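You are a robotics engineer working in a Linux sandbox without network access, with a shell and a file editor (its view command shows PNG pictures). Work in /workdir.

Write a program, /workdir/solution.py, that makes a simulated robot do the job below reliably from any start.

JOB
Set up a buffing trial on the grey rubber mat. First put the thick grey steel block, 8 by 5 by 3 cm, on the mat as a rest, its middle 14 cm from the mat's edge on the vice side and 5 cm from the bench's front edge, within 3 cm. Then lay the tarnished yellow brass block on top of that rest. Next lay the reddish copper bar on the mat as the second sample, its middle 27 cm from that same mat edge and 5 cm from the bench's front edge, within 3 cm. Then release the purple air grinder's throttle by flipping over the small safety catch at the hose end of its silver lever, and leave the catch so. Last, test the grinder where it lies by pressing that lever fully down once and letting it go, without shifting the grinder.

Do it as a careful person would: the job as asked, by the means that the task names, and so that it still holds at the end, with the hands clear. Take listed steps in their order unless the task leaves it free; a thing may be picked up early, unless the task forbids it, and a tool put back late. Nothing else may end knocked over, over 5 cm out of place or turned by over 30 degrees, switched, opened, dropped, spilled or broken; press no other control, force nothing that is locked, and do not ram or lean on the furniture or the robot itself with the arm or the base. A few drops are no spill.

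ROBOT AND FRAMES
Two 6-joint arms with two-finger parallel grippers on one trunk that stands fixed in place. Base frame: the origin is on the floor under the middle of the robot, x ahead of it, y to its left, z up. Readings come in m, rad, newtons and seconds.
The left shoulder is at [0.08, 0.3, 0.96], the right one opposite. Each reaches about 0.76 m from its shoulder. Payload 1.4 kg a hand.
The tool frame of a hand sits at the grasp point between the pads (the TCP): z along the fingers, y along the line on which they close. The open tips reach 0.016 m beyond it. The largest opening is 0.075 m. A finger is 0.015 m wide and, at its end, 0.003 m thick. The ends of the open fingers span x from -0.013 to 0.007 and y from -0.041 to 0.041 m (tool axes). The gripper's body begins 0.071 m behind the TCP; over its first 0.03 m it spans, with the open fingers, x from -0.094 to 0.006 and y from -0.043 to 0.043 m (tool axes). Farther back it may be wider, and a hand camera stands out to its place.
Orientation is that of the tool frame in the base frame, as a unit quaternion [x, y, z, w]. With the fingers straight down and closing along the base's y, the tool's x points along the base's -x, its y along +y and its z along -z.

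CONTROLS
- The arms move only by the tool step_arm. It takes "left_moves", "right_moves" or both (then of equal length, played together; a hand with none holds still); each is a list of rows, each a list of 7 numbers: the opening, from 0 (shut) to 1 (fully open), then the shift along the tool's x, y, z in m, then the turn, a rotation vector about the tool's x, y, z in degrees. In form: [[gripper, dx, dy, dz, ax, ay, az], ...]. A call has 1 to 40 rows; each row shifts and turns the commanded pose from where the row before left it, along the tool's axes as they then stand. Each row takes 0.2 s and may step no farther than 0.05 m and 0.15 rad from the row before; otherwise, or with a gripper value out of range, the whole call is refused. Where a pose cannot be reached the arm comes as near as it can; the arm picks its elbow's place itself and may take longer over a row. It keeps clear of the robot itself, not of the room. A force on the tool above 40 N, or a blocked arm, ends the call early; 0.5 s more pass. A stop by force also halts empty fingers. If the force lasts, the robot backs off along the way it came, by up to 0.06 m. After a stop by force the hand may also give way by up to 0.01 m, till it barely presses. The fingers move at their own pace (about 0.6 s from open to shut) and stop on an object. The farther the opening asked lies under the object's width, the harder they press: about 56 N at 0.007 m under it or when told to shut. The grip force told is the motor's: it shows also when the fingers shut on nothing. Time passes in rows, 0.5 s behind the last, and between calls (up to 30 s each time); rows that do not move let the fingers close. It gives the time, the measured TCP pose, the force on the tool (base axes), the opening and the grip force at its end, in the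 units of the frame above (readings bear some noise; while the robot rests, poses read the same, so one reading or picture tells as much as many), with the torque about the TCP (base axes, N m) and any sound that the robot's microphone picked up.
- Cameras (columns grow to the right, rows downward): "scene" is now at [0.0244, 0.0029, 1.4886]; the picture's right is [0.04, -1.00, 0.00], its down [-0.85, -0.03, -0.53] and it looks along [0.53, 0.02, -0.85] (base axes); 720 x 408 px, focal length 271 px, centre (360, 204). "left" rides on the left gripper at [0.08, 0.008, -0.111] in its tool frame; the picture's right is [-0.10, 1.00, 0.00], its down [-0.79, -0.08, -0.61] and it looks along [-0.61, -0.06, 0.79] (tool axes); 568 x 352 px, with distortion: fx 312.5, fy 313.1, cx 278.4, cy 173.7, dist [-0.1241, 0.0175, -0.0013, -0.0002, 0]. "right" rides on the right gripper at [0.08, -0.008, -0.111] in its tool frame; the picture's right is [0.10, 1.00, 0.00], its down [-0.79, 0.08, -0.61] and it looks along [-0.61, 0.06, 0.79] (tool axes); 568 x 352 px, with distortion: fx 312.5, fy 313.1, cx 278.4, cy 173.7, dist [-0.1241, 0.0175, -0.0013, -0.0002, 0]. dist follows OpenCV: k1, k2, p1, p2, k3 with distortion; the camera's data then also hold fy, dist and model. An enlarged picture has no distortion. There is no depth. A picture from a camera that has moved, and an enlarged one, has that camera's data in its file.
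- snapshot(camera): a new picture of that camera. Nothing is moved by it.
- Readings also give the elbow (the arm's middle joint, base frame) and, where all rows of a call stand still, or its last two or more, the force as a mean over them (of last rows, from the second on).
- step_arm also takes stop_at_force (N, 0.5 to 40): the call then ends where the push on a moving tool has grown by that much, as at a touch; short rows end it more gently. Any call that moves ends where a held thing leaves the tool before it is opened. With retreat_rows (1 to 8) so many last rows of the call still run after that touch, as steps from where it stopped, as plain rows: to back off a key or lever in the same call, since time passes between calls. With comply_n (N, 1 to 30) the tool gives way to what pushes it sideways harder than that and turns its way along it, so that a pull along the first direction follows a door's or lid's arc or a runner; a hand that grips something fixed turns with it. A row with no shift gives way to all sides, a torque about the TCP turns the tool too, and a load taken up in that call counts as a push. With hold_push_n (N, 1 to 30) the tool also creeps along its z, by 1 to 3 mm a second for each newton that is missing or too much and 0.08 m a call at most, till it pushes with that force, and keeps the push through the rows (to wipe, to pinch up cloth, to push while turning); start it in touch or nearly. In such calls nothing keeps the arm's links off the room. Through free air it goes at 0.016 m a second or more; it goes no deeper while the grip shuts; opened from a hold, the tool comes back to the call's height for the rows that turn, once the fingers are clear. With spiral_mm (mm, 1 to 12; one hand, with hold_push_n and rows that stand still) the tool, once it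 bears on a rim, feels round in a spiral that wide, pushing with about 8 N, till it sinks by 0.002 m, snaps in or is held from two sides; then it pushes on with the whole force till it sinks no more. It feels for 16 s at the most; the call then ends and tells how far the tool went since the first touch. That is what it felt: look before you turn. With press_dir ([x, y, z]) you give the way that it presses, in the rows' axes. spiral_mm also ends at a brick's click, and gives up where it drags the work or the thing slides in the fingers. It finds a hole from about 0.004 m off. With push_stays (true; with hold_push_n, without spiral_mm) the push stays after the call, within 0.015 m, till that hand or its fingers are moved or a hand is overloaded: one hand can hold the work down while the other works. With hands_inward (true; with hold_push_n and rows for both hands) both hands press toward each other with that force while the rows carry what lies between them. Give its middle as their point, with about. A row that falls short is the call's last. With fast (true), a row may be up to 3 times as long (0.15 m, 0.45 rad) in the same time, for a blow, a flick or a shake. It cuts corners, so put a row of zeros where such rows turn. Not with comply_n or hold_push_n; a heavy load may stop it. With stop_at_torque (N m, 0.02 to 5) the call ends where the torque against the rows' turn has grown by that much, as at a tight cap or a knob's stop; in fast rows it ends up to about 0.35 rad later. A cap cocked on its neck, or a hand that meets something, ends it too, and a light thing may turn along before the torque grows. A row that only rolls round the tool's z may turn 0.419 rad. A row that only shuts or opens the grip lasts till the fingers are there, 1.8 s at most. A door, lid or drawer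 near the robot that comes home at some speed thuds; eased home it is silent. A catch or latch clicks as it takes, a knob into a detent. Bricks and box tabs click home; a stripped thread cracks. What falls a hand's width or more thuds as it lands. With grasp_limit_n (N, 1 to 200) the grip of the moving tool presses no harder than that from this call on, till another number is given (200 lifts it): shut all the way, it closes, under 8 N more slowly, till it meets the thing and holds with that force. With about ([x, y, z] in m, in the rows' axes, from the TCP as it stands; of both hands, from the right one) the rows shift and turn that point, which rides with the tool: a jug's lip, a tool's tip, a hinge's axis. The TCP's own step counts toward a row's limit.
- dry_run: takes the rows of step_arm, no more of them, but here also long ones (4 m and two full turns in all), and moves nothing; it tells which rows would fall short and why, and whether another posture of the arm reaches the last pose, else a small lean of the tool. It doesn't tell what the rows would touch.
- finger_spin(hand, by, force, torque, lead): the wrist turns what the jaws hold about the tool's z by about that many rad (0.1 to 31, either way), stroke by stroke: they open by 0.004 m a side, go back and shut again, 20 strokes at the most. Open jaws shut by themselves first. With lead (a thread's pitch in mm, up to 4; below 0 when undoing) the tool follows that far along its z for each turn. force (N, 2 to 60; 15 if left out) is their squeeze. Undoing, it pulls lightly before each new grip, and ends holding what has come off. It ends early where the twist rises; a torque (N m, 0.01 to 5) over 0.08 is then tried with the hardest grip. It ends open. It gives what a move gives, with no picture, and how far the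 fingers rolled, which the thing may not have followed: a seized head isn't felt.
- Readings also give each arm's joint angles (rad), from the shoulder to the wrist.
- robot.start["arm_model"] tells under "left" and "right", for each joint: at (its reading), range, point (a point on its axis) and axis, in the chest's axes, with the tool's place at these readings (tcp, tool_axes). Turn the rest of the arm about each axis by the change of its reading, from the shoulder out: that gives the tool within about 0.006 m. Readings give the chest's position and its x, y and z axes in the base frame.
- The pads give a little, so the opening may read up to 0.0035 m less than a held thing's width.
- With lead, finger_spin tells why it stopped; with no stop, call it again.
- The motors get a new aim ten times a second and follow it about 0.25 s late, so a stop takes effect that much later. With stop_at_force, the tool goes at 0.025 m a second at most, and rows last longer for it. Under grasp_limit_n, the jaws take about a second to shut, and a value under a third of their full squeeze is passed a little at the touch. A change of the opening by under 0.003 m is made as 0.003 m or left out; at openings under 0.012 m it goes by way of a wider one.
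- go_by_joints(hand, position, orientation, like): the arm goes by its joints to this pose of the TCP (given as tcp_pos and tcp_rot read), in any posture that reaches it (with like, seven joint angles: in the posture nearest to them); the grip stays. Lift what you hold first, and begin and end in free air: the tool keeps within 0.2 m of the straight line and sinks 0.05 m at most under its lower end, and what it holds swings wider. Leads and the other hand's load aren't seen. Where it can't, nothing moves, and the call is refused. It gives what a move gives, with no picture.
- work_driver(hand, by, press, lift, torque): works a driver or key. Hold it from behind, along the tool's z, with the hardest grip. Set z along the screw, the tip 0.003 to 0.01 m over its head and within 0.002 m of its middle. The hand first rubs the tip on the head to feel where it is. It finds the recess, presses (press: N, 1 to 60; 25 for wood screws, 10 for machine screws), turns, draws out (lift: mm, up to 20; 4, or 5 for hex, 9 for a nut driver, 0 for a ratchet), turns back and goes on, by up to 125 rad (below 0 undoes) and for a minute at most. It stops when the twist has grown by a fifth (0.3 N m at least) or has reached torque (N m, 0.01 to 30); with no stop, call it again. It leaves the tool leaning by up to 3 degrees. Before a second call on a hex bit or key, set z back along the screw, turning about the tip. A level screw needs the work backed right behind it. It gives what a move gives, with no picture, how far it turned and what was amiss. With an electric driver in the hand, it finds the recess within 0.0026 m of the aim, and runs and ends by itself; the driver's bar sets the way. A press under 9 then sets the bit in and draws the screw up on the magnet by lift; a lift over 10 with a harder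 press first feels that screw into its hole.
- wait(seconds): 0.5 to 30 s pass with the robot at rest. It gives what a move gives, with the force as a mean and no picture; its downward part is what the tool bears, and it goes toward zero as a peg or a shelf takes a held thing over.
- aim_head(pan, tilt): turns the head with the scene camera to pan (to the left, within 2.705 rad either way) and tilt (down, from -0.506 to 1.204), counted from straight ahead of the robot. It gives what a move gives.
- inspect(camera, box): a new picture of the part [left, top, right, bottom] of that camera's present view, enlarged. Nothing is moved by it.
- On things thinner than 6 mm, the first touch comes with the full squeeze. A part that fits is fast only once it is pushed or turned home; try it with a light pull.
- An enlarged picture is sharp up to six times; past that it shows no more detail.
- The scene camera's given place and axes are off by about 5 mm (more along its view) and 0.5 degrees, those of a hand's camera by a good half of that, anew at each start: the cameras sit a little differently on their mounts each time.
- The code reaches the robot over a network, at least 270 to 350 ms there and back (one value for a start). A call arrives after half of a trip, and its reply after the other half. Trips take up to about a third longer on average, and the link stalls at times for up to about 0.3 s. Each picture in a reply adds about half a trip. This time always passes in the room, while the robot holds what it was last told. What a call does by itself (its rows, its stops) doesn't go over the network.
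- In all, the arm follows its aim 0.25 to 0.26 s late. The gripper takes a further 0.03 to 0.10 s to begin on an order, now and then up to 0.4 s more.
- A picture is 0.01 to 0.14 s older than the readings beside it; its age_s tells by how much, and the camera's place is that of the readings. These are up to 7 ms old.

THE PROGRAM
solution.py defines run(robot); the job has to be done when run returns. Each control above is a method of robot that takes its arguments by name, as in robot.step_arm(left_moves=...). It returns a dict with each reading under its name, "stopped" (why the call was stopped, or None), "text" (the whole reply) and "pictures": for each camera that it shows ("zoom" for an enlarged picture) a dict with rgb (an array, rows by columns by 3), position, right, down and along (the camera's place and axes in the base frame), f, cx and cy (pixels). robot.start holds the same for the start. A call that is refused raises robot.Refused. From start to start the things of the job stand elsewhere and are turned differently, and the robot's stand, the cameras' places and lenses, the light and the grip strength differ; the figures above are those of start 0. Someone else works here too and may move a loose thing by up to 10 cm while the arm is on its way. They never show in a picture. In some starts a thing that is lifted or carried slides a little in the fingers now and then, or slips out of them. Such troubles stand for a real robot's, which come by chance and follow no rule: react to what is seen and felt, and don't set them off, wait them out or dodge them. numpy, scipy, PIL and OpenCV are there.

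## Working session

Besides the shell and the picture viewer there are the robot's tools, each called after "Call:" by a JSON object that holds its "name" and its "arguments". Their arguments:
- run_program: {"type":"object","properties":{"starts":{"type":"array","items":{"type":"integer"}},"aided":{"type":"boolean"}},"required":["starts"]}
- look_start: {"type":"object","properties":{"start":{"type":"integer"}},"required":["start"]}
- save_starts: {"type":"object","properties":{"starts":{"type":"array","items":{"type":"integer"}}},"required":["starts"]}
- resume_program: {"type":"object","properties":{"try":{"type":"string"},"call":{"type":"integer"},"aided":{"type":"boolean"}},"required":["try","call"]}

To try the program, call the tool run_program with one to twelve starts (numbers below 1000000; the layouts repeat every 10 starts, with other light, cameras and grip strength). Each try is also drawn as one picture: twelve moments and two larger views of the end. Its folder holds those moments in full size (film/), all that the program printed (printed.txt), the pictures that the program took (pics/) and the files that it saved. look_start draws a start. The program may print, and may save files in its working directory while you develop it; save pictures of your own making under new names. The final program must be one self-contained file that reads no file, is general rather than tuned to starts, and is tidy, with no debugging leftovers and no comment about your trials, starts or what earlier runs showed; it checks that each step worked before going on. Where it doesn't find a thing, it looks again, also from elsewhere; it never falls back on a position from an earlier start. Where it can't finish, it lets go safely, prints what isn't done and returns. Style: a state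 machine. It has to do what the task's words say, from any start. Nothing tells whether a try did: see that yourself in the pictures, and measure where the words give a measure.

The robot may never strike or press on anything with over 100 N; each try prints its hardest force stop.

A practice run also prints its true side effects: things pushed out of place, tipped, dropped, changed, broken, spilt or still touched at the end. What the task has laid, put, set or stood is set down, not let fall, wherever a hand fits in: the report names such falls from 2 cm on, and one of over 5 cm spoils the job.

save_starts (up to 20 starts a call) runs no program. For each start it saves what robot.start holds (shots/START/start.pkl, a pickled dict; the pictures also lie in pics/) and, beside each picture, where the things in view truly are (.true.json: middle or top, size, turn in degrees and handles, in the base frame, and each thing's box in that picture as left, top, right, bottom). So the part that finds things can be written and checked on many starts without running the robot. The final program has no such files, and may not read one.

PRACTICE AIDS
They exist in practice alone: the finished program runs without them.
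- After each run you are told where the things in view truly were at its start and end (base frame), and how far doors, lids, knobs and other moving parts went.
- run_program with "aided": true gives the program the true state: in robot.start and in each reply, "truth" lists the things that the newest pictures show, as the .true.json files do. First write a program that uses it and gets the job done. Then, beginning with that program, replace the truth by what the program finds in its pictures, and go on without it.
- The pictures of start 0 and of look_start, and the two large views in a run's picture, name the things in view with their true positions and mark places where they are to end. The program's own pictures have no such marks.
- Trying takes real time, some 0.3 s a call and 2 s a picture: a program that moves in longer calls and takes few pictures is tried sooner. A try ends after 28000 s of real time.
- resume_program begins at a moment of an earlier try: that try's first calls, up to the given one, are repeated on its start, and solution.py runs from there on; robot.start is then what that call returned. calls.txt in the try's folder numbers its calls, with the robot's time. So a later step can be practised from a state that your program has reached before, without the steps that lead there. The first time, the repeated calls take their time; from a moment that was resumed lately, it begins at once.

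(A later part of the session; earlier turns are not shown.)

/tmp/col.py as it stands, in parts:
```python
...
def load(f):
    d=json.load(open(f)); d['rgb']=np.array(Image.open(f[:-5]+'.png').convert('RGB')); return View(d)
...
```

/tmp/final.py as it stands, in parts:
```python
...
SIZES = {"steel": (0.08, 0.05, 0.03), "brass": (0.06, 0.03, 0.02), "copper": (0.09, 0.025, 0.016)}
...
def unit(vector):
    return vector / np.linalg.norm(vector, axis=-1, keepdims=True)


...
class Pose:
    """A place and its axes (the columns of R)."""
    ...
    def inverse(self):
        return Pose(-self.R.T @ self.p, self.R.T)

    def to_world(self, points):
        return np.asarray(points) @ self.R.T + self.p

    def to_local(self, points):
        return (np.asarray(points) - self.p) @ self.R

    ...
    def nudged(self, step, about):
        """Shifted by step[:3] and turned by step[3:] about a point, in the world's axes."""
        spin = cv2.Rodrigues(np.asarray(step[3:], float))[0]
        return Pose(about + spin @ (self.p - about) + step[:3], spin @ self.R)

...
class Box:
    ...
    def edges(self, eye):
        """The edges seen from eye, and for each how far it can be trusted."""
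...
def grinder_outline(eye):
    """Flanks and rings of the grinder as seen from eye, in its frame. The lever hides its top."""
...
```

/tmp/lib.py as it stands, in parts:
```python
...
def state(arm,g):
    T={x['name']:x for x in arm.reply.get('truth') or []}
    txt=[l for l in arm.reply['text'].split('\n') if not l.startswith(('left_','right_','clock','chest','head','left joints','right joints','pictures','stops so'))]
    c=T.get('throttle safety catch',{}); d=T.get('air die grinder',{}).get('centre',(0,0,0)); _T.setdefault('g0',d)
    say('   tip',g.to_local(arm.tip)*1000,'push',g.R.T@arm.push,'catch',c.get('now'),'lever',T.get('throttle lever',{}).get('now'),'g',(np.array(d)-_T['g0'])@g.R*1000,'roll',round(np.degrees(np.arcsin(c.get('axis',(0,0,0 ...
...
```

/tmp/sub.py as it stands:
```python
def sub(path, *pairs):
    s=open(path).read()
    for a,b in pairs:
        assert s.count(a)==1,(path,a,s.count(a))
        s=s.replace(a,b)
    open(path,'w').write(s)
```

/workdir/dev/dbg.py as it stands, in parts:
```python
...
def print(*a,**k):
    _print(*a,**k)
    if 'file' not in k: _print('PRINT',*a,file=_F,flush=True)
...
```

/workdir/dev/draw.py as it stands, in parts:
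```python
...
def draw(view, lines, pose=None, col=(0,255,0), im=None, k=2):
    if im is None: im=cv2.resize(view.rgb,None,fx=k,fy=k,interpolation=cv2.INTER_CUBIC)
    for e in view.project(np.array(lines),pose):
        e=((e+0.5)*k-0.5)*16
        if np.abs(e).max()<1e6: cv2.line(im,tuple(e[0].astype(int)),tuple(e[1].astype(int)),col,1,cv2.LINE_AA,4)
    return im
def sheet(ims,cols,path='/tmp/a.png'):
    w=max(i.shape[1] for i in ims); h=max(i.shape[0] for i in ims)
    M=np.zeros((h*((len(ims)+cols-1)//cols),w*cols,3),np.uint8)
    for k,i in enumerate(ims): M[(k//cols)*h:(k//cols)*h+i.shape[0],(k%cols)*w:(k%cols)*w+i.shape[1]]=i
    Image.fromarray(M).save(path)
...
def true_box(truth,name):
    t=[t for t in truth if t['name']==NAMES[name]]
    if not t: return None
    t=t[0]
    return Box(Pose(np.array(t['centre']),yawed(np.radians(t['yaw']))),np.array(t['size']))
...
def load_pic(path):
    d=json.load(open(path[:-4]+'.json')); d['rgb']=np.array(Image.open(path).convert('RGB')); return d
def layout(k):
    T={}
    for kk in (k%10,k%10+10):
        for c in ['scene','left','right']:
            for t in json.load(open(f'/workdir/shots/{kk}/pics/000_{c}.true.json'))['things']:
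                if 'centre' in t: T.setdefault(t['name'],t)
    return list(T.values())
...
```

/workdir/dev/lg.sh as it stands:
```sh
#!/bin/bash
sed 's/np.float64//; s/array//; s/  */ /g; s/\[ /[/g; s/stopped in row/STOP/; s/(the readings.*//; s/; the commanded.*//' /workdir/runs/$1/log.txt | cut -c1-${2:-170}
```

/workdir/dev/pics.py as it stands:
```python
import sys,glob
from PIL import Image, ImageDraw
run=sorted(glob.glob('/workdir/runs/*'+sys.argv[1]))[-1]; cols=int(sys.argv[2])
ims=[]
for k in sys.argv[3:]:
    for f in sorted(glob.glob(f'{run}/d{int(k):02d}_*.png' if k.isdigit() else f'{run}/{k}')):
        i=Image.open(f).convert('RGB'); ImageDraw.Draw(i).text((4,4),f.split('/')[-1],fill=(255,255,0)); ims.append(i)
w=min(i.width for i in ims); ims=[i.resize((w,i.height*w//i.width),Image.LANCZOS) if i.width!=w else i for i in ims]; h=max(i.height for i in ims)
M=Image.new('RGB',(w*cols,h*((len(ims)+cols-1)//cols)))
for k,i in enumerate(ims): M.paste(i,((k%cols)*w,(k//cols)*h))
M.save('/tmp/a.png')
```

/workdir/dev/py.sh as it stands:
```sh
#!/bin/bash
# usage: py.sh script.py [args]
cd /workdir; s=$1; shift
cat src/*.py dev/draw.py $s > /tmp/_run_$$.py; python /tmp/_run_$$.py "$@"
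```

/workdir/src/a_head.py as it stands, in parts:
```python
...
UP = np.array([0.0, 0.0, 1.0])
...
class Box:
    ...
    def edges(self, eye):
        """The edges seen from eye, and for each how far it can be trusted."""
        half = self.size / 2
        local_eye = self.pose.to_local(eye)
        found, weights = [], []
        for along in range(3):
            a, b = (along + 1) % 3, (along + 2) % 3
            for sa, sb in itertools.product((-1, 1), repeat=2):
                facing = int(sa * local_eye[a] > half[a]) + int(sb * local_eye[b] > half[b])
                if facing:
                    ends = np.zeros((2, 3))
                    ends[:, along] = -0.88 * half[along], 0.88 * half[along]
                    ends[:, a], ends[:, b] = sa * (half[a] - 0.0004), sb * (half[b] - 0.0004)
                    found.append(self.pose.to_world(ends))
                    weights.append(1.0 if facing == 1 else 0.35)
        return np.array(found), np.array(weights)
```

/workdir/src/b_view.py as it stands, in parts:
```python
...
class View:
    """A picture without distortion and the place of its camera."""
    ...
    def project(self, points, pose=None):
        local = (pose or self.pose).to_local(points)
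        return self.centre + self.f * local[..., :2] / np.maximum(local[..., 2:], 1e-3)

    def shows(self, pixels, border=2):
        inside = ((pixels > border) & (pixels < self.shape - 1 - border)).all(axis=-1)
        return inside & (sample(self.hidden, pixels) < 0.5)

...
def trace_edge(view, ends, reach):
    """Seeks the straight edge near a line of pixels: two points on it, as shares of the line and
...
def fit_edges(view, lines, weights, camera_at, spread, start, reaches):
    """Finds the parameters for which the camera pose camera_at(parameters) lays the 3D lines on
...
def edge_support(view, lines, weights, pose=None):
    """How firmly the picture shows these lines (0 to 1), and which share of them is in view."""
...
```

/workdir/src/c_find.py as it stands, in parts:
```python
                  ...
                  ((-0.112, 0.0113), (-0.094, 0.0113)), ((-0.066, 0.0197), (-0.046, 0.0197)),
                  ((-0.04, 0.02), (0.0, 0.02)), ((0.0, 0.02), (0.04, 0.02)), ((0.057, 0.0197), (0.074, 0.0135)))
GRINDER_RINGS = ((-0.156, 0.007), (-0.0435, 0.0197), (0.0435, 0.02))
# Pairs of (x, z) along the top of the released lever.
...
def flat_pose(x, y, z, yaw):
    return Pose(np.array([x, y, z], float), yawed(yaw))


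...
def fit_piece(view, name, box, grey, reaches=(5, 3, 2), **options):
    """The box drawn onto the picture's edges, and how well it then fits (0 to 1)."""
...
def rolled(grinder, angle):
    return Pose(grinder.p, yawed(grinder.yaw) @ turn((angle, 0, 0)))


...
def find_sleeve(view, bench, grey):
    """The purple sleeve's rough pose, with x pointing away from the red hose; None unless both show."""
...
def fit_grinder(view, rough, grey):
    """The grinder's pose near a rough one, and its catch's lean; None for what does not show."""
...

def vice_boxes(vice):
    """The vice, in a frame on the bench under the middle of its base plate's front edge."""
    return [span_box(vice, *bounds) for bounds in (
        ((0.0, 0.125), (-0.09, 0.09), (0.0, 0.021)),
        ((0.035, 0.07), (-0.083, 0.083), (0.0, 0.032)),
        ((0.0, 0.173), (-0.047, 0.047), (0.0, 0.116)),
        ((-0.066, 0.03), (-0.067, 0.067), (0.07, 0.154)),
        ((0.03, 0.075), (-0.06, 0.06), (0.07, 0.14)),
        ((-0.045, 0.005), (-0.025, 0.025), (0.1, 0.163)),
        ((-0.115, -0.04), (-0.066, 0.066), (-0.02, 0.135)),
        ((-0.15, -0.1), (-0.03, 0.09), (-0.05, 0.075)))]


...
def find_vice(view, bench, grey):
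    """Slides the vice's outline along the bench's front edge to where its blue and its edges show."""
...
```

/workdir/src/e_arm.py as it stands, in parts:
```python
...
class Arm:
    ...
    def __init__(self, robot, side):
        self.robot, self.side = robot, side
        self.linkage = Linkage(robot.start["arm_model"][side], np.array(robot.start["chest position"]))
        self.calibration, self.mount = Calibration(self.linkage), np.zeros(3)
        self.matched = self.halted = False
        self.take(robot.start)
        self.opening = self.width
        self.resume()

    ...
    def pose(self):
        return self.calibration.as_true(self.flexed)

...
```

View /tmp/a.png

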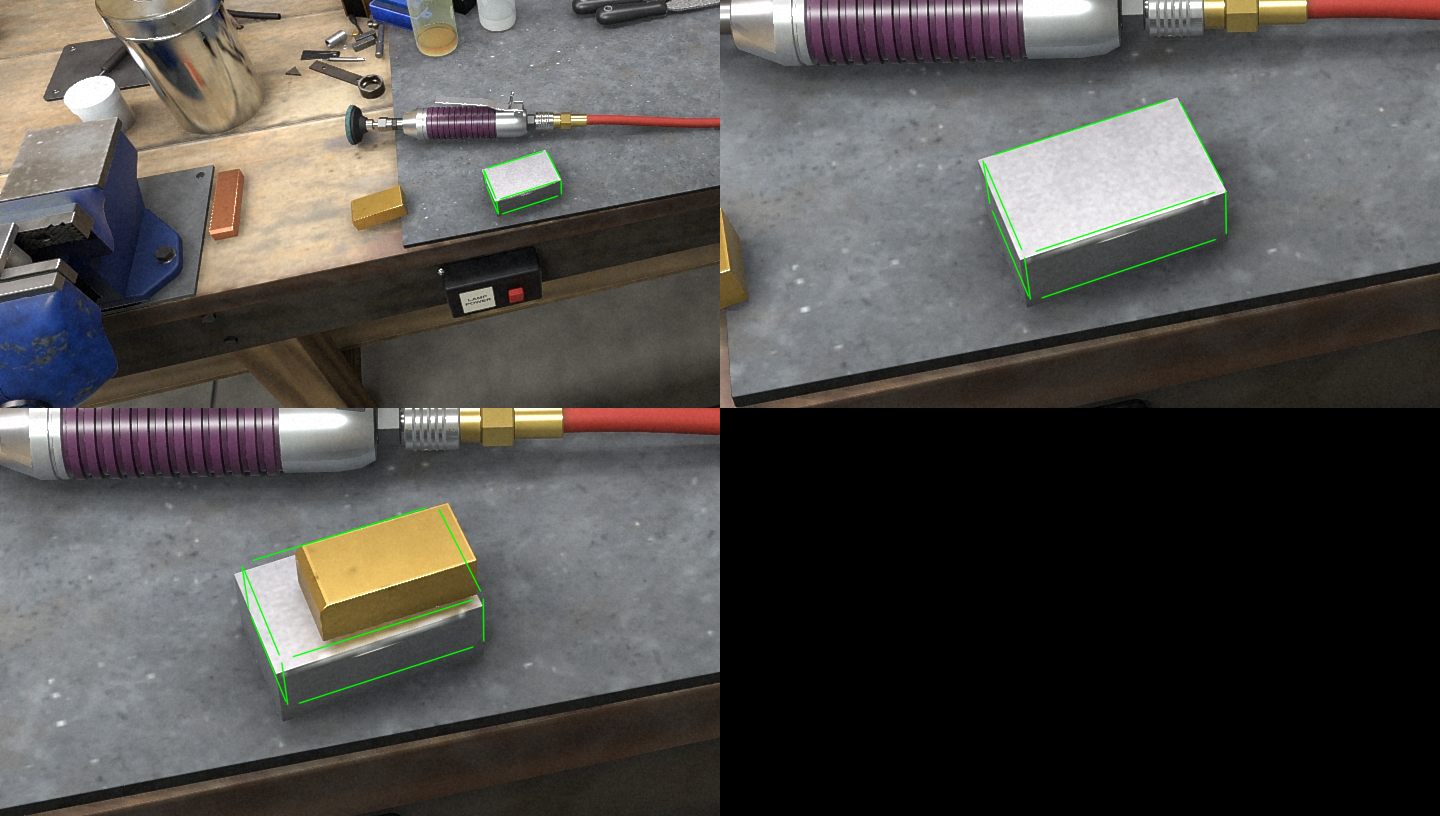

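```bash
cd /workdir && sed -n '/^def find_sleeve/,/^def fit_grinder/p' src/c_find.py; cat > /tmp/t2.py <<'E'
np.set_printoptions(precision=1,suppress=True,linewidth=200)
def along_fit(view,pose,outline,reaches=(8,5,3,2,2)):
    ray=view.pose.R[:,2]; base=pose
    best=None
    for z0 in (-0.012,0,0.012):
        def moved(s): return base.nudged(np.r_[s[:2],0,0,0,s[3]],base.p).moved((base.p-view.pose.p)/(base.p-view.pose.p)[2]*s[2])
        lines,w=outline(base.to_local(view.pose.p))
        s=fit_edges(view,lines,w,lambda s:moved(s).inverse()@view.pose,np.array([.01,.01,.02,.1]),np.array([0,0,z0,0.]),reaches)
        f=edge_support(view,moved(s).to_world(lines),w)[0]
        if best is None or f>best[0]: best=f,s[2]*1000
    return '%5.1f(%.2f)'%best[::-1]
for row in pickle.load(open('dev/overviews.pkl','rb')):
    f=row['f']; d=os.path.dirname(f); n=int(os.path.basename(f)[:3]); grey=row['grey']
    view=View(load_pic(f[:-5]+'.png')); edge=Pose(*row['edge'])
    zs=[View(load_pic(g)) for g in sorted(glob.glob(d+'/*_zoom.png')) if n<int(os.path.basename(g)[:3])<n+26 and json.load(open(g[:-4]+'.json'))['position'][2]>1.4 and json.load(open(g[:-4]+'.json'))['right']==json.load(open(f))['right']]
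    def bestview(p): return min([z for z in zs if z.f>1000],key=lambda z:np.linalg.norm(z.project(p)-z.shape/2))
    rough=find_sleeve(view,edge,grey); txt=f"{row['k']:3d}"
    gv=bestview(rough.to_world((-0.05,0,0))); g,_=fit_grinder(gv,rough,grey)
    txt+=' grinder '+(along_fit(gv,rolled(g,0),grinder_outline) if g else 'none')
    for name in SIZES:
        if name in row['boxes']:
            p=Pose(*row['boxes'][name]); txt+=f' {name} '+along_fit(bestview(p.p),p,Box(flat_pose(0,0,0,0),np.array(SIZES[name])).edges)
    vice=find_vice(view,edge,grey); txt+=' vice '+along_fit(zs[0],vice,vice_outline)
    T=layout(row['k']); txt+=f" off {(Pose(*row['boxes']['steel']).p-true_box(T,'steel').pose.p)[:2]*1000}"
    print(txt,flush=True)
E
time dev/py.sh /tmp/t2.py
```

```text
def find_sleeve(view, bench, grey):
    """The purple sleeve's rough pose, with x pointing away from the red hose; None unless both show."""
    xs, ys = np.arange(0.0, 0.45, 0.001), np.arange(-0.6, 0.3, 0.001)
    grid = level_grid(bench.moved((AXIS_Z - BENCH_Z) * UP), xs, ys)
    pixels = view.project(grid)
    tones = sample(view.tones, pixels)
    purple = (tones[..., 1] - grey[0] > 0.1) & (tones[..., 2] - grey[1] < -0.07) & view.shows(pixels)
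    labels, count = ndimage.label(ndimage.binary_opening(ndimage.binary_closing(purple, iterations=4), iterations=4))
    if not count:
        return None
    points = grid[labels == 1 + np.argmax(np.bincount(labels.ravel())[1:])]
    if not 1500 < len(points) < 8000:
        return None
    axis = np.linalg.svd(points - points.mean(axis=0), full_matrices=False)[2][0]
    reds = []
    for sign in (1, -1):
        frame = Pose(points.mean(axis=0), yawed(np.arctan2(sign * axis[1], sign * axis[0])))
        behind = level_grid(frame, np.arange(-0.26, -0.15, 0.002), np.arange(-0.05, 0.05, 0.002))
        pixels = view.project(behind)
        tones = sample(view.tones, pixels)
        red = (tones[..., 1] - grey[0] > 0.5) & (tones[..., 2] - grey[1] < 0.25) & view.shows(pixels)
        reds.append((red.mean(), sign, frame))
    share, _, frame = max(reds)
    return frame if share > 0.02 else None


def fit_grinder(view, rough, grey):
106 grinder   1.3(0.94) steel  15.1(0.84) brass  13.8(0.94) copper  13.9(0.96) vice  -4.0(0.88) off [-0.3 -0.4]
103 grinder  -2.0(0.95) steel  12.8(0.83) brass  10.8(0.94) copper  12.1(0.96) vice  -3.4(0.90) off [2.1 5.6]
100 grinder  -9.7(0.96) steel   0.3(0.93) brass  -3.8(0.98) copper   2.5(0.96) vice -13.2(0.86) off [ 0.7 -7.2]
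109 grinder -17.0(0.93) steel  -2.0(0.90) brass  -3.7(0.94) copper  -3.2(0.96) vice -16.4(0.77) off [-13.5  -3.6]
108 grinder -19.6(0.97) steel  -5.5(0.92) brass -18.9(0.98) copper -10.3(0.98) vice -22.5(0.85) off [-4.5 -5.4]
107 grinder  -9.4(0.95) steel   5.0(0.92) brass   2.1(0.98) copper   2.5(0.96) vice -10.8(0.91) off [ 1.3 -0.2]
105 grinder  -6.7(0.94) steel   7.7(0.88) brass   5.0(0.95) copper   2.4(0.95) vice -13.0(0.85) off [-2.5 -6. ]
104 grinder -13.7(0.96) steel  -1.3(0.86) brass  -1.5(0.97) copper  -1.5(0.96) vice -12.2(0.90) off [-6.3 -4.5]
102 grinder -11.1(0.93) steel   4.8(0.74) brass -14.8(0.91) copper   0.2(0.95) vice -12.8(0.85) off [-4.7 -9.9]
101 grinder -16.7(0.94) steel  -0.9(0.89) brass  -5.1(0.97) copper   3.6(0.81) vice -16.1(0.85) off [ -2.9 -11.9]
 77 grinder -11.4(0.96) steel   2.3(0.92) brass  -0.7(0.98) copper   1.2(0.96) vice -15.8(0.83) off [-3.7 -2.8]
 76 grinder  -7.9(0.93) steel   7.8(0.83) brass   4.6(0.94) copper   5.3(0.95) vice  -6.0(0.90) off [2.5 2.3]
 74 grinder -12.3(0.93) steel   4.7(0.85) brass   1.8(0.96) copper  -0.1(0.96) vice -19.6(0.86) off [-11.9  -4.2]
 71 grinder -14.8(0.94) steel   0.8(0.89) brass  -2.2(0.95) copper  -2.2(0.95) vice  -0.8(0.87) off [-8.1 -2.6]
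 75 grinder  -9.4(0.94) steel   5.5(0.87) brass   4.3(0.94) copper   5.3(0.96) vice -11.9(0.86) off [-4.8 -2.6]
 73 grinder  -2.3(0.94) steel  11.8(0.85) brass   7.7(0.96) copper  10.0(0.96) vice  -4.5(0.93) off [ 4.5 -9.6]
 72 grinder  -1.1(0.97) steel  11.6(0.78) brass  -7.5(0.92) copper   9.4(0.95) vice  -5.2(0.86) off [6.8 9.6]
 61 grinder -11.8(0.93) steel   3.3(0.89) brass   1.0(0.95) copper   2.9(0.95) vice -11.3(0.90) off [-3.1 -2.1]
 70 grinder  -3.0(0.93) steel  10.8(0.92) brass   3.0(0.98) copper  12.0(0.95) vice  -4.3(0.84) off [6.8 0.8]
 69 grinder -13.6(0.94) steel  -0.5(0.91) brass  -0.3(0.95) copper  -1.1(0.96) vice -13.9(0.78) off [ -1.1 -10.1]
 68 grinder  -4.7(0.96) steel   9.9(0.89) brass  -5.1(0.97) copper   6.8(0.96) vice  -3.5(0.91) off [ 7.4 -6.2]
 67 grinder  -8.2(0.93) steel   6.5(0.90) brass   3.8(0.98) copper   3.9(0.95) vice -15.6(0.86) off [-6.7  1.9]
 44 grinder  -2.1(0.94) steel  11.2(0.87) brass   9.7(0.97) copper  10.4(0.96) vice -19.5(0.75) off [-2.4  8.4]
 32 grinder  -9.6(0.94) steel   6.0(0.74) brass -13.6(0.90) copper   2.1(0.95) vice -12.4(0.92) off [-6.9 -1.6]
  5 grinder  -2.5(0.96) steel  10.5(0.89) brass   8.3(0.95) copper   8.4(0.96) vice  -9.3(0.91) off [-0.5  6.4]
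  0 grinder -15.7(0.94) steel  -2.1(0.92) brass -20.1(0.59) copper   1.2(0.80) vice -18.6(0.85) off [-15.4  -8.2]
 66 grinder  -3.9(0.96) steel   9.4(0.89) brass   7.6(0.97) copper   6.6(0.96) vice -11.5(0.87) off [-6.2 -2.3]
 65 grinder  -5.0(0.97) steel   9.8(0.90) brass   4.7(0.96) copper   7.8(0.97) vice  -8.6(0.85) off [-0.8  3. ]
 64 grinder  -2.5(0.96) steel   9.0(0.87) brass   8.5(0.97) copper  12.5(0.96) vice  -9.7(0.83) off [5.  4.4]
 63 grinder  -9.9(0.96) steel   4.6(0.82) brass   1.3(0.96) copper   3.5(0.95) vice -12.5(0.86) off [ 3.6 -5.1]
 62 grinder  -9.4(0.95) steel   6.6(0.80) brass -22.0(0.94) copper   1.8(0.96) vice -12.7(0.92) off [-6.9  1.4]
 59 grinder -11.4(0.94) steel   2.9(0.89) brass   0.1(0.94) copper   0.8(0.96) vice -17.4(0.87) off [-4.2  1.9]
 58 grinder  -4.6(0.96) steel   8.9(0.91) brass  -5.6(0.97) copper   9.8(0.97) vice  -5.4(0.91) off [7.  2.9]
 57 grinder -14.5(0.93) steel   2.1(0.92) brass  -1.7(0.98) copper   0.6(0.96) vice -16.9(0.86) off [-4.4 -2.6]
 56 grinder -11.2(0.94) steel   3.6(0.86) brass   1.9(0.94) copper   1.6(0.95) vice -12.4(0.91) off [-2.1 -6.3]
 51 grinder  -5.5(0.93) steel   9.5(0.88) brass   4.9(0.95) copper   7.1(0.78) vice -12.3(0.86) off [  3.  -10.9]
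 50 grinder  -9.1(0.94) steel   4.4(0.93) brass  -3.5(0.98) copper   3.7(0.96) vice -10.4(0.85) off [-6.2 -4.3]
 46 grinder -14.3(0.93) steel   2.0(0.82) brass  -0.4(0.94) copper   0.5(0.95) vice -11.9(0.90) off [ 2.7 -0.8]
 31 grinder -16.5(0.96) steel  -0.2(0.88) brass  -4.8(0.96) copper  -2.7(0.97) vice  -3.3(0.89) off [-0.7 -1.2]
  3 grinder  -6.5(0.96) steel   8.6(0.83) brass   6.9(0.94) copper   6.0(0.96) vice  -6.7(0.91) off [-3.1  4.2]
 21 grinder  -5.7(0.96) steel   7.4(0.88) brass   5.7(0.96) copper   8.1(0.95) vice  -5.1(0.92) off [8.1 8.3]
 20 grinder  -7.4(0.94) steel   4.4(0.92) brass   1.8(0.98) copper   6.8(0.95) vice -10.4(0.83) off [1.2 2.3]
 23 grinder  -3.4(0.97) steel  12.5(0.82) brass   8.3(0.94) copper  10.0(0.95) vice  -9.1(0.86) off [10.7  4.6]
real	3m12.536s
user	3m11.417s
sys	0m1.227s
```

```bash
cd /workdir && dev/lg.sh 051_start106 150 | sed -n 60,75p; python dev/pics.py 051_start106 2 10 11; cat > /tmp/t3.py <<'E'
np.set_printoptions(precision=2,suppress=True,linewidth=200)
def along_fit(view,pose,outline,reaches=(8,5,3,2,2)):
    best=None
    for z0 in (-0.008,0.008):
        def moved(s): return pose.nudged(np.r_[s[:2],0,0,0,s[3]],pose.p).moved((pose.p-view.pose.p)/(pose.p-view.pose.p)[2]*s[2])
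        lines,w=outline(pose.to_local(view.pose.p))
        s=fit_edges(view,lines,w,lambda s:moved(s).inverse()@view.pose,np.array([.01,.01,.02,.1]),np.array([0,0,z0,0.]),reaches)
        f=edge_support(view,moved(s).to_world(lines),w)[0]
        if best is None or f>best[0]: best=f,s[2],moved(s)
    return best
res=[];D=[]
for row in pickle.load(open('dev/overviews.pkl','rb')):
    f=row['f']; d=os.path.dirname(f); n=int(os.path.basename(f)[:3]); grey=row['grey']
    view=View(load_pic(f[:-5]+'.png')); edge=Pose(*row['edge'])
    fs=[g for g in sorted(glob.glob(d+'/*_zoom.png')) if n<int(os.path.basename(g)[:3])<n+26 and json.load(open(g[:-4]+'.json'))['position'][2]>1.4 and json.load(open(g[:-4]+'.json'))['right']==json.load(open(f))['right']]
    zs=[View(load_pic(g)) for g in fs]
    def bestk(p): return min([k for k,z in enumerate(zs) if z.f>1000],key=lambda k:np.linalg.norm(zs[k].project(p)-zs[k].shape/2))
    rough=find_sleeve(view,edge,grey); k=bestk(rough.to_world((-0.05,0,0))); gv=zs[k]; g,_=fit_grinder(gv,rough,grey)
    e=dict(k=row['k'],grey=grey,over=f[:-5]+'.png',grinder=(fs[k],g.p,g.R))
    for name in SIZES:
        p=Pose(*row['boxes'][name]); e[name]=(fs[bestk(p.p)],p.p,p.R)
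    D.append(e)
    _,z,pose=along_fit(gv,rolled(g,0),grinder_outline)
    lines,w=grinder_outline(pose.to_local(gv.pose.p)); r=[]
    for l in lines:
        px=gv.project(pose.to_world(l)); t=trace_edge(gv,px,5)
        r.append(((t[1]-(px[0]+t[0][:,None]*(px[1]-px[0])))@t[2]).mean()*gv.pose.to_local(pose.p)[2]/gv.f*1000 if t else np.nan)
    res.append((lines,r))
pickle.dump(D,open('dev/zooms.pkl','wb'))
n=len(res[0][1]); R=np.array([r for l,r in res if len(r)==n]); print(len(R))
for l,m,s in zip(res[0][0],np.nanmedian(R,0),np.nanstd(R,0)): print(l[0]*1000,l[1]*1000,'%.2f %.2f'%(m,s))
E
dev/py.sh /tmp/t3.py
```

```text
 t158.9 l close_in<approach n6 p[562.3 158.6 921.1] lag[-0.8 1.3 -0.5][0.2 0. -0. ] w51.0 T[582. 153. 890.]
 t160.7 l close_in<approach n5 p[574.2 155.3 902.9] lag[-0.8 1.7 -0.7][0.2 0.2 -0.1] w51.0 T[582. 153. 890.]
 t162.0 l close_in<approach n2 p[578.7 153.9 898.8] lag[-0.9 1.4 1.8][-0.1 -0.2 -0.1] w51.0 T[582. 153. 890.]
 t163.7 l close_in<settle n1 p[579.3 153.1 898.5] lag[-0.4 0.4 3.3][-0.1 -0.2 -0.2] w51.0 T[582. 153. 890.]
 t165.2 l close_in<settle n1 p[579.8 154.3 898.8] lag[0.5 0.7 5.3][-0.1 -0.6 -0. ] w51.0 T[582. 153. 890.]
 t166.5 l set_opening<grip n1 p[579.6 153. 898.4] lag[0.3 -0.6 4.9][-0.5 -0.4 -0.4] w29.7 T[581. 150. 890.]
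 t170.0 l lift<lift n13 p[579.6 154.2 925. ] lag[1.6 -0.1 -0.4][-0.1 0.1 -0.2] w29.7 T[582. 151. 915.]
 t174.3 l follow<travel n16 p[489.8 135.7 958.2] lag[-0.4 0.3 -0.2][-0.2 -0.3 0.1] w29.7 T[492. 133. 949.]
LOAD d10 [-1.7 1.8 -0.7] [0. -0.7 0. ] 0.98
MATCH d11 True firm 0.76 err [6.5 13. -5.6][2.8 4.6 -0.9] step 10.5 0.6 seen 0.21
 t180.3 l close_in<sink n8 p[498.6 111.6 931. ] lag[0.2 0.9 4. ][-0.1 -0.7 0.1] w29.7 T[495. 104. 920.]
 t181.8 l close_in<sink n3 p[505.2 107. 931.4] lag[7. -3.3 18.6][-1.3 -2.6 0.1] w29.7 T[502. 99. 921.]
 t185.8 l relax<lay n15 p[509.9 99.2 915.3] lag[17.6 -14.9 38.9][-4.2 -6.8 -1. ] w29.7 T[506. 88. 910.]
 t187.1 l set_opening<let_go n1 p[505.2 100.4 901.1] lag[13.2 -13.7 24. ][-3.5 -4.5 -1.1] w50.7 T[506. 88. 910.]
 t189.6 l follow<park n8 p[494.8 130.2 951.2] lag[-2.1 0.2 -1.4][-0.2 0.4 -0. ] w50.7 T[504. 88. 909.]
 t197.2 l follow<travel n27 p[199.9 486.8 1056.7] lag[-1.4 1. -0.9][0. 0.2 0. ] w50.7 T[504. 88. 909.]
30
[-185.      4.37   -4.11] [-159.      4.37   -4.11] 0.17 0.07
[-185.     -4.31    4.17] [-159.     -4.31    4.17] 0.10 0.06
[-154.      5.84   -5.47] [-138.      5.84   -5.47] 0.00 0.02
[-154.     -5.73    5.58] [-138.     -5.73    5.58] 0.00 0.11
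[-112.      8.28   -7.69] [-94.     8.28  -7.69] -0.65 0.13
[-112.     -8.07    7.91] [-94.    -8.07   7.91] 0.11 0.08
[-66.    14.57 -13.25] [-46.    14.57 -13.25] -0.42 0.11
[-40.    14.8  -13.45] [  0.    14.8  -13.45] 0.53 0.13
[  0.    14.8  -13.45] [ 40.    14.8  -13.45] 0.58 0.12
[ 57.    14.57 -13.25] [74.    9.99 -9.08] -0.32 0.09
[ 57.   -13.92  13.94] [74.   -9.54  9.55] -0.23 0.12
[-156.      6.08   -3.47] [-156.      4.83    5.06] 1.95 0.36
[-156.      4.83    5.06] [-156.     -3.75    5.91] 1.96 0.38
[-43.5   17.23  -9.55] [-43.5   19.47   2.97] -0.13 0.11
[-43.5   19.47   2.97] [-43.5   13.6   14.25] -0.25 0.24
[-43.5   13.6   14.25] [-43.5    2.06  19.59] -0.27 0.32
[43.5  17.5  -9.69] [43.5  19.77  3.02] 0.00 0.11
[43.5  19.77  3.02] [43.5  13.81 14.47] 0.21 0.06
[43.5  13.81 14.47] [43.5   2.09 19.89] 0.12 0.09
[43.5   2.09 19.89] [ 43.5  -10.49  17.03] 0.13 0.24
```

View /tmp/a.png

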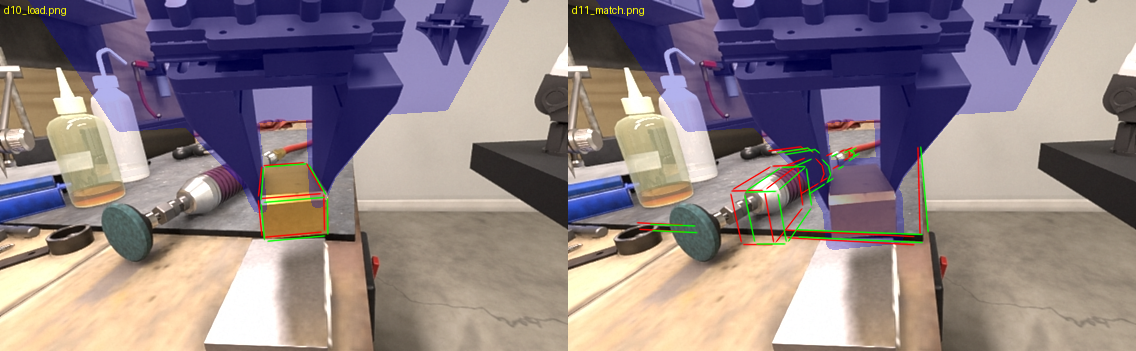

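```bash
cd /workdir && rm -rf /tmp/src_bak6 && cp -r src /tmp/src_bak6 && cat > /tmp/t4.py <<'E'
np.set_printoptions(precision=2,suppress=True,linewidth=200)
def height_fit(view,pose,outline,reaches=(8,5,3,2,2),sz=0.02):
    best=None
    for z0 in ((-0.006,0.008) if sz>0.001 else (0,)):
        def moved(s): return pose.nudged(np.r_[s[:2],0,0,0,s[3]],pose.p).moved((pose.p-view.pose.p)/(pose.p-view.pose.p)[2]*s[2])
        lines,w=outline(pose.to_local(view.pose.p))
        s=fit_edges(view,lines,w,lambda s:moved(s).inverse()@view.pose,np.array([.01,.01,sz,.1]),np.array([0,0,z0,0.]),reaches)
        f=edge_support(view,moved(s).to_world(lines),w)[0]
        if best is None or f>best[0]: best=f,s[2],moved(s)
    return best
D=pickle.load(open('dev/zooms.pkl','rb')); Z=[]; res=[]
for e in D:
    z=[]
    for name in ('steel','copper','brass'):
        v=View(load_pic(e[name][0])); z.append(height_fit(v,Pose(*e[name][1:]),Box(flat_pose(0,0,0,0),np.array(SIZES[name])+0.0008).edges)[1])
    Z.append(z); zt=z[0]
    gv=View(load_pic(e['grinder'][0])); g=rolled(Pose(*e['grinder'][1:]),0)
    g=g.moved((g.p-gv.pose.p)/(g.p-gv.pose.p)[2]*zt)
    pose=height_fit(gv,g,grinder_outline,sz=1e-5)[2]
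    lines,w=grinder_outline(pose.to_local(gv.pose.p)); r=[]
    for l in lines:
        px=gv.project(pose.to_world(l)); t=trace_edge(gv,px,9 if l[0][0]==l[1][0] and l[0][0]<-0.1 else 4)
        ring=l[0][0]==l[1][0]; d=np.array([0.001,0,0]) if ring else 0.001*unit(l[0]*(0,1,1))
        k=(gv.project(pose.to_world(l+d))-px).mean(axis=0)@t[2]
        r.append(((t[1]-(px[0]+t[0][:,None]*(px[1]-px[0])))@t[2]).mean()/k)
    res.append((lines,r))
Z=np.array(Z)*1000; print(np.median(Z,0),Z.std(0),np.median(Z[:,1:]-Z[:,:1],0),(Z[:,1]-Z[:,0]).std())
pickle.dump(Z,open('dev/ztrue.pkl','wb'))
n=len(res[0][1]); R=np.array([r for l,r in res if len(r)==n]); print(len(R))
for l,m,s in zip(res[0][0],np.nanmedian(R,0),np.nanstd(R,0)): print(l[0]*1000,l[1]*1000,'%.2f %.2f'%(m,s))
E
dev/py.sh /tmp/t4.py
```

```text
[ -2.63  -6.69 -12.41] [4.76 5.43 6.78] [-3.79 -7.63] 2.1721197197494067
30
[-185.      4.37   -4.11] [-159.      4.37   -4.11] -0.23 0.05
[-185.     -4.31    4.17] [-159.     -4.31    4.17] 0.00 0.04
[-154.      5.84   -5.47] [-138.      5.84   -5.47] -0.13 0.10
[-154.     -5.73    5.58] [-138.     -5.73    5.58] -0.22 0.08
[-112.      8.28   -7.69] [-94.     8.28  -7.69] 0.58 0.11
[-112.     -8.06    7.92] [-94.    -8.06   7.92] -0.05 0.08
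[-66.    14.58 -13.25] [-46.    14.58 -13.25] 0.23 0.08
[-40.    14.8  -13.45] [  0.    14.8  -13.45] -0.54 0.13
[  0.    14.8  -13.45] [ 40.    14.8  -13.45] -0.53 0.15
[ 57.    14.58 -13.25] [74.    9.99 -9.08] 0.22 0.13
[ 57.   -13.91  13.95] [74.   -9.54  9.56] -0.64 0.26
[-156.      6.08   -3.47] [-156.      4.83    5.06] -0.11 0.33
[-156.      4.83    5.06] [-156.     -3.75    5.91] 0.00 0.36
[-43.5   17.23  -9.54] [-43.5   19.47   2.97] 0.81 0.18
[-43.5   19.47   2.97] [-43.5   13.6   14.25] 0.80 0.25
[-43.5   13.6   14.25] [-43.5    2.06  19.59] 0.78 0.22
[43.5  17.5  -9.68] [43.5  19.77  3.02] -0.13 0.26
[43.5  19.77  3.02] [43.5  13.81 14.47] -0.32 0.25
[43.5  13.81 14.47] [43.5   2.1  19.89] -0.28 0.29
[43.5   2.1  19.89] [ 43.5  -10.49  17.03] -0.28 0.33
```

```bash
cd /workdir && cat /tmp/sub.py; PYTHONPATH=/tmp python - <<'E'
from sub import sub
sub('src/a_head.py',("sa * (half[a] - 0.0004), sb * (half[b] - 0.0004)","sa * (half[a] - 0.0003), sb * (half[b] - 0.0003)"))
sub('src/c_find.py',
("""                  ((-0.04, 0.02), (0.0, 0.02)), ((0.0, 0.02), (0.04, 0.02)), ((0.057, 0.0197), (0.074, 0.0135)))
GRINDER_RINGS = ((-0.156, 0.007), (-0.0435, 0.0197), (0.0435, 0.02))""",
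"""                  ((-0.04, 0.0195), (0.0, 0.0195)), ((0.0, 0.0195), (0.04, 0.0195)),
                  ((0.0565, 0.0195), (0.0735, 0.0133)))
GRINDER_RINGS = ((-0.1554, 0.007), (-0.0426, 0.0197), (0.043, 0.02))"""),
("""def vice_boxes(vice):""",
'''def height_error(view, grinder):
    """How far the camera truly sits above its given place, from the size at which the grinder shows."""
    lines, weights = grinder_outline(grinder.to_local(view.pose.p))
    lines, sight = grinder.to_world(lines), view.pose.p - grinder.p

    def camera_at(state):
        return view.pose.nudged(np.r_[state[:2], 0, 0, 0, state[3]], grinder.p).moved(state[2] * sight / sight[2])
    fits = [fit_edges(view, lines, weights, camera_at, np.array([0.01, 0.01, 0.01, 0.1]), (0, 0, height, 0), (6, 3, 2))
            for height in (-0.016, -0.008, 0.0, 0.008, 0.016)]
    return max(fits, key=lambda state: edge_support(view, lines, weights, camera_at(state))[0])[2]


def vice_boxes(vice):'''))
E
cat > /tmp/t5.py <<'E'
np.set_printoptions(precision=2,suppress=True,linewidth=200)
D=pickle.load(open('dev/zooms.pkl','rb')); Z=pickle.load(open('dev/ztrue.pkl','rb')); H=[]; F=[]
def small(p,k):
    d=load_pic(p); d['rgb']=cv2.resize(d['rgb'],None,fx=k,fy=k,interpolation=cv2.INTER_AREA)
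    for key in('f','cx','cy'): d[key]*=k
    return View(d)
for e,z in zip(D,Z):
    gv=View(load_pic(e['grinder'][0])); g,_=fit_grinder(gv,Pose(*e['grinder'][1:]),e['grey'])
    h=height_error(gv,g); H.append(h*1000); row=[]
    for dz,k in ((0,1),(h,1),(0,2/3),(h,2/3)):
      for name in SIZES:
        v=small(e[name][0],k); p=Pose(*e[name][1:]); ray=p.p-v.pose.p; v.pose=v.pose.moved(dz*UP); p=p.moved(-dz*ray/ray[2]*(1,1,0))
        b,_=fit_piece(v,name,Box(p,np.array(SIZES[name])),e['grey'],(12,6,3)); row.append(fit_piece(v,name,b,e['grey'],(4,3,2))[1])
    F.append(row)
H=np.array(H); F=np.array(F); print(H.mean(),H.std(),(H+Z[:,0]).mean(),(H+Z[:,0]).std(),np.abs(H+Z[:,0]-(H+Z[:,0]).mean()).max())
print(np.median(F,0)); print(np.sort(F,0)[:3])
E
dev/py.sh /tmp/t5.py
```

```text
def sub(path, *pairs):
    s=open(path).read()
    for a,b in pairs:
        assert s.count(a)==1,(path,a,s.count(a))
        s=s.replace(a,b)
    open(path,'w').write(s)
0.4631503860270723 4.583677393449353 -1.9975996484480036 1.5268266482489774 4.3432637809859544
[0.91 0.93 0.9  0.92 0.94 0.9  0.93 0.96 0.92 0.93 0.96 0.92]
[[0.61 0.5  0.67 0.75 0.51 0.68 0.69 0.54 0.69 0.7  0.55 0.7 ]
 [0.63 0.83 0.7  0.76 0.83 0.69 0.71 0.84 0.74 0.71 0.86 0.73]
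 [0.7  0.85 0.75 0.77 0.83 0.88 0.73 0.92 0.89 0.71 0.93 0.89]]
```

```bash
cd /workdir && cat > /tmp/t6.py <<'E'
np.set_printoptions(precision=2,suppress=True,linewidth=200)
D=pickle.load(open('dev/zooms.pkl','rb')); Z=pickle.load(open('dev/ztrue.pkl','rb')); out=[]
for e,z in zip(D,Z):
    h=-(z[0]+2)/1000
    for name in SIZES:
        v=View(load_pic(e[name][0])); p=Pose(*e[name][1:]); ray=p.p-v.pose.p; v.pose=v.pose.moved(h*UP); p=p.moved(-h*ray/ray[2]*(1,1,0))
        b,_=fit_piece(v,name,Box(p,np.array(SIZES[name])),e['grey'],(12,6,3)); b,f=fit_piece(v,name,b,e['grey'],(4,3,2))
        if f<0.84:
            c=v.project(b.pose.p).astype(int); im=draw(v,b.edges(v.pose.p)[0],k=1); im=np.pad(im,((200,200),(200,200),(0,0)))[c[1]+50:c[1]+350,c[0]+30:c[0]+370].copy()
            cv2.putText(im,f"{e['k']} {f:.2f}",(5,20),0,0.6,(255,255,0),2); out.append((f,im))
sheet([i for f,i in sorted(out,key=lambda x:x[0])][:12],4)
E
dev/py.sh /tmp/t6.py
```

```text
(no output)
```

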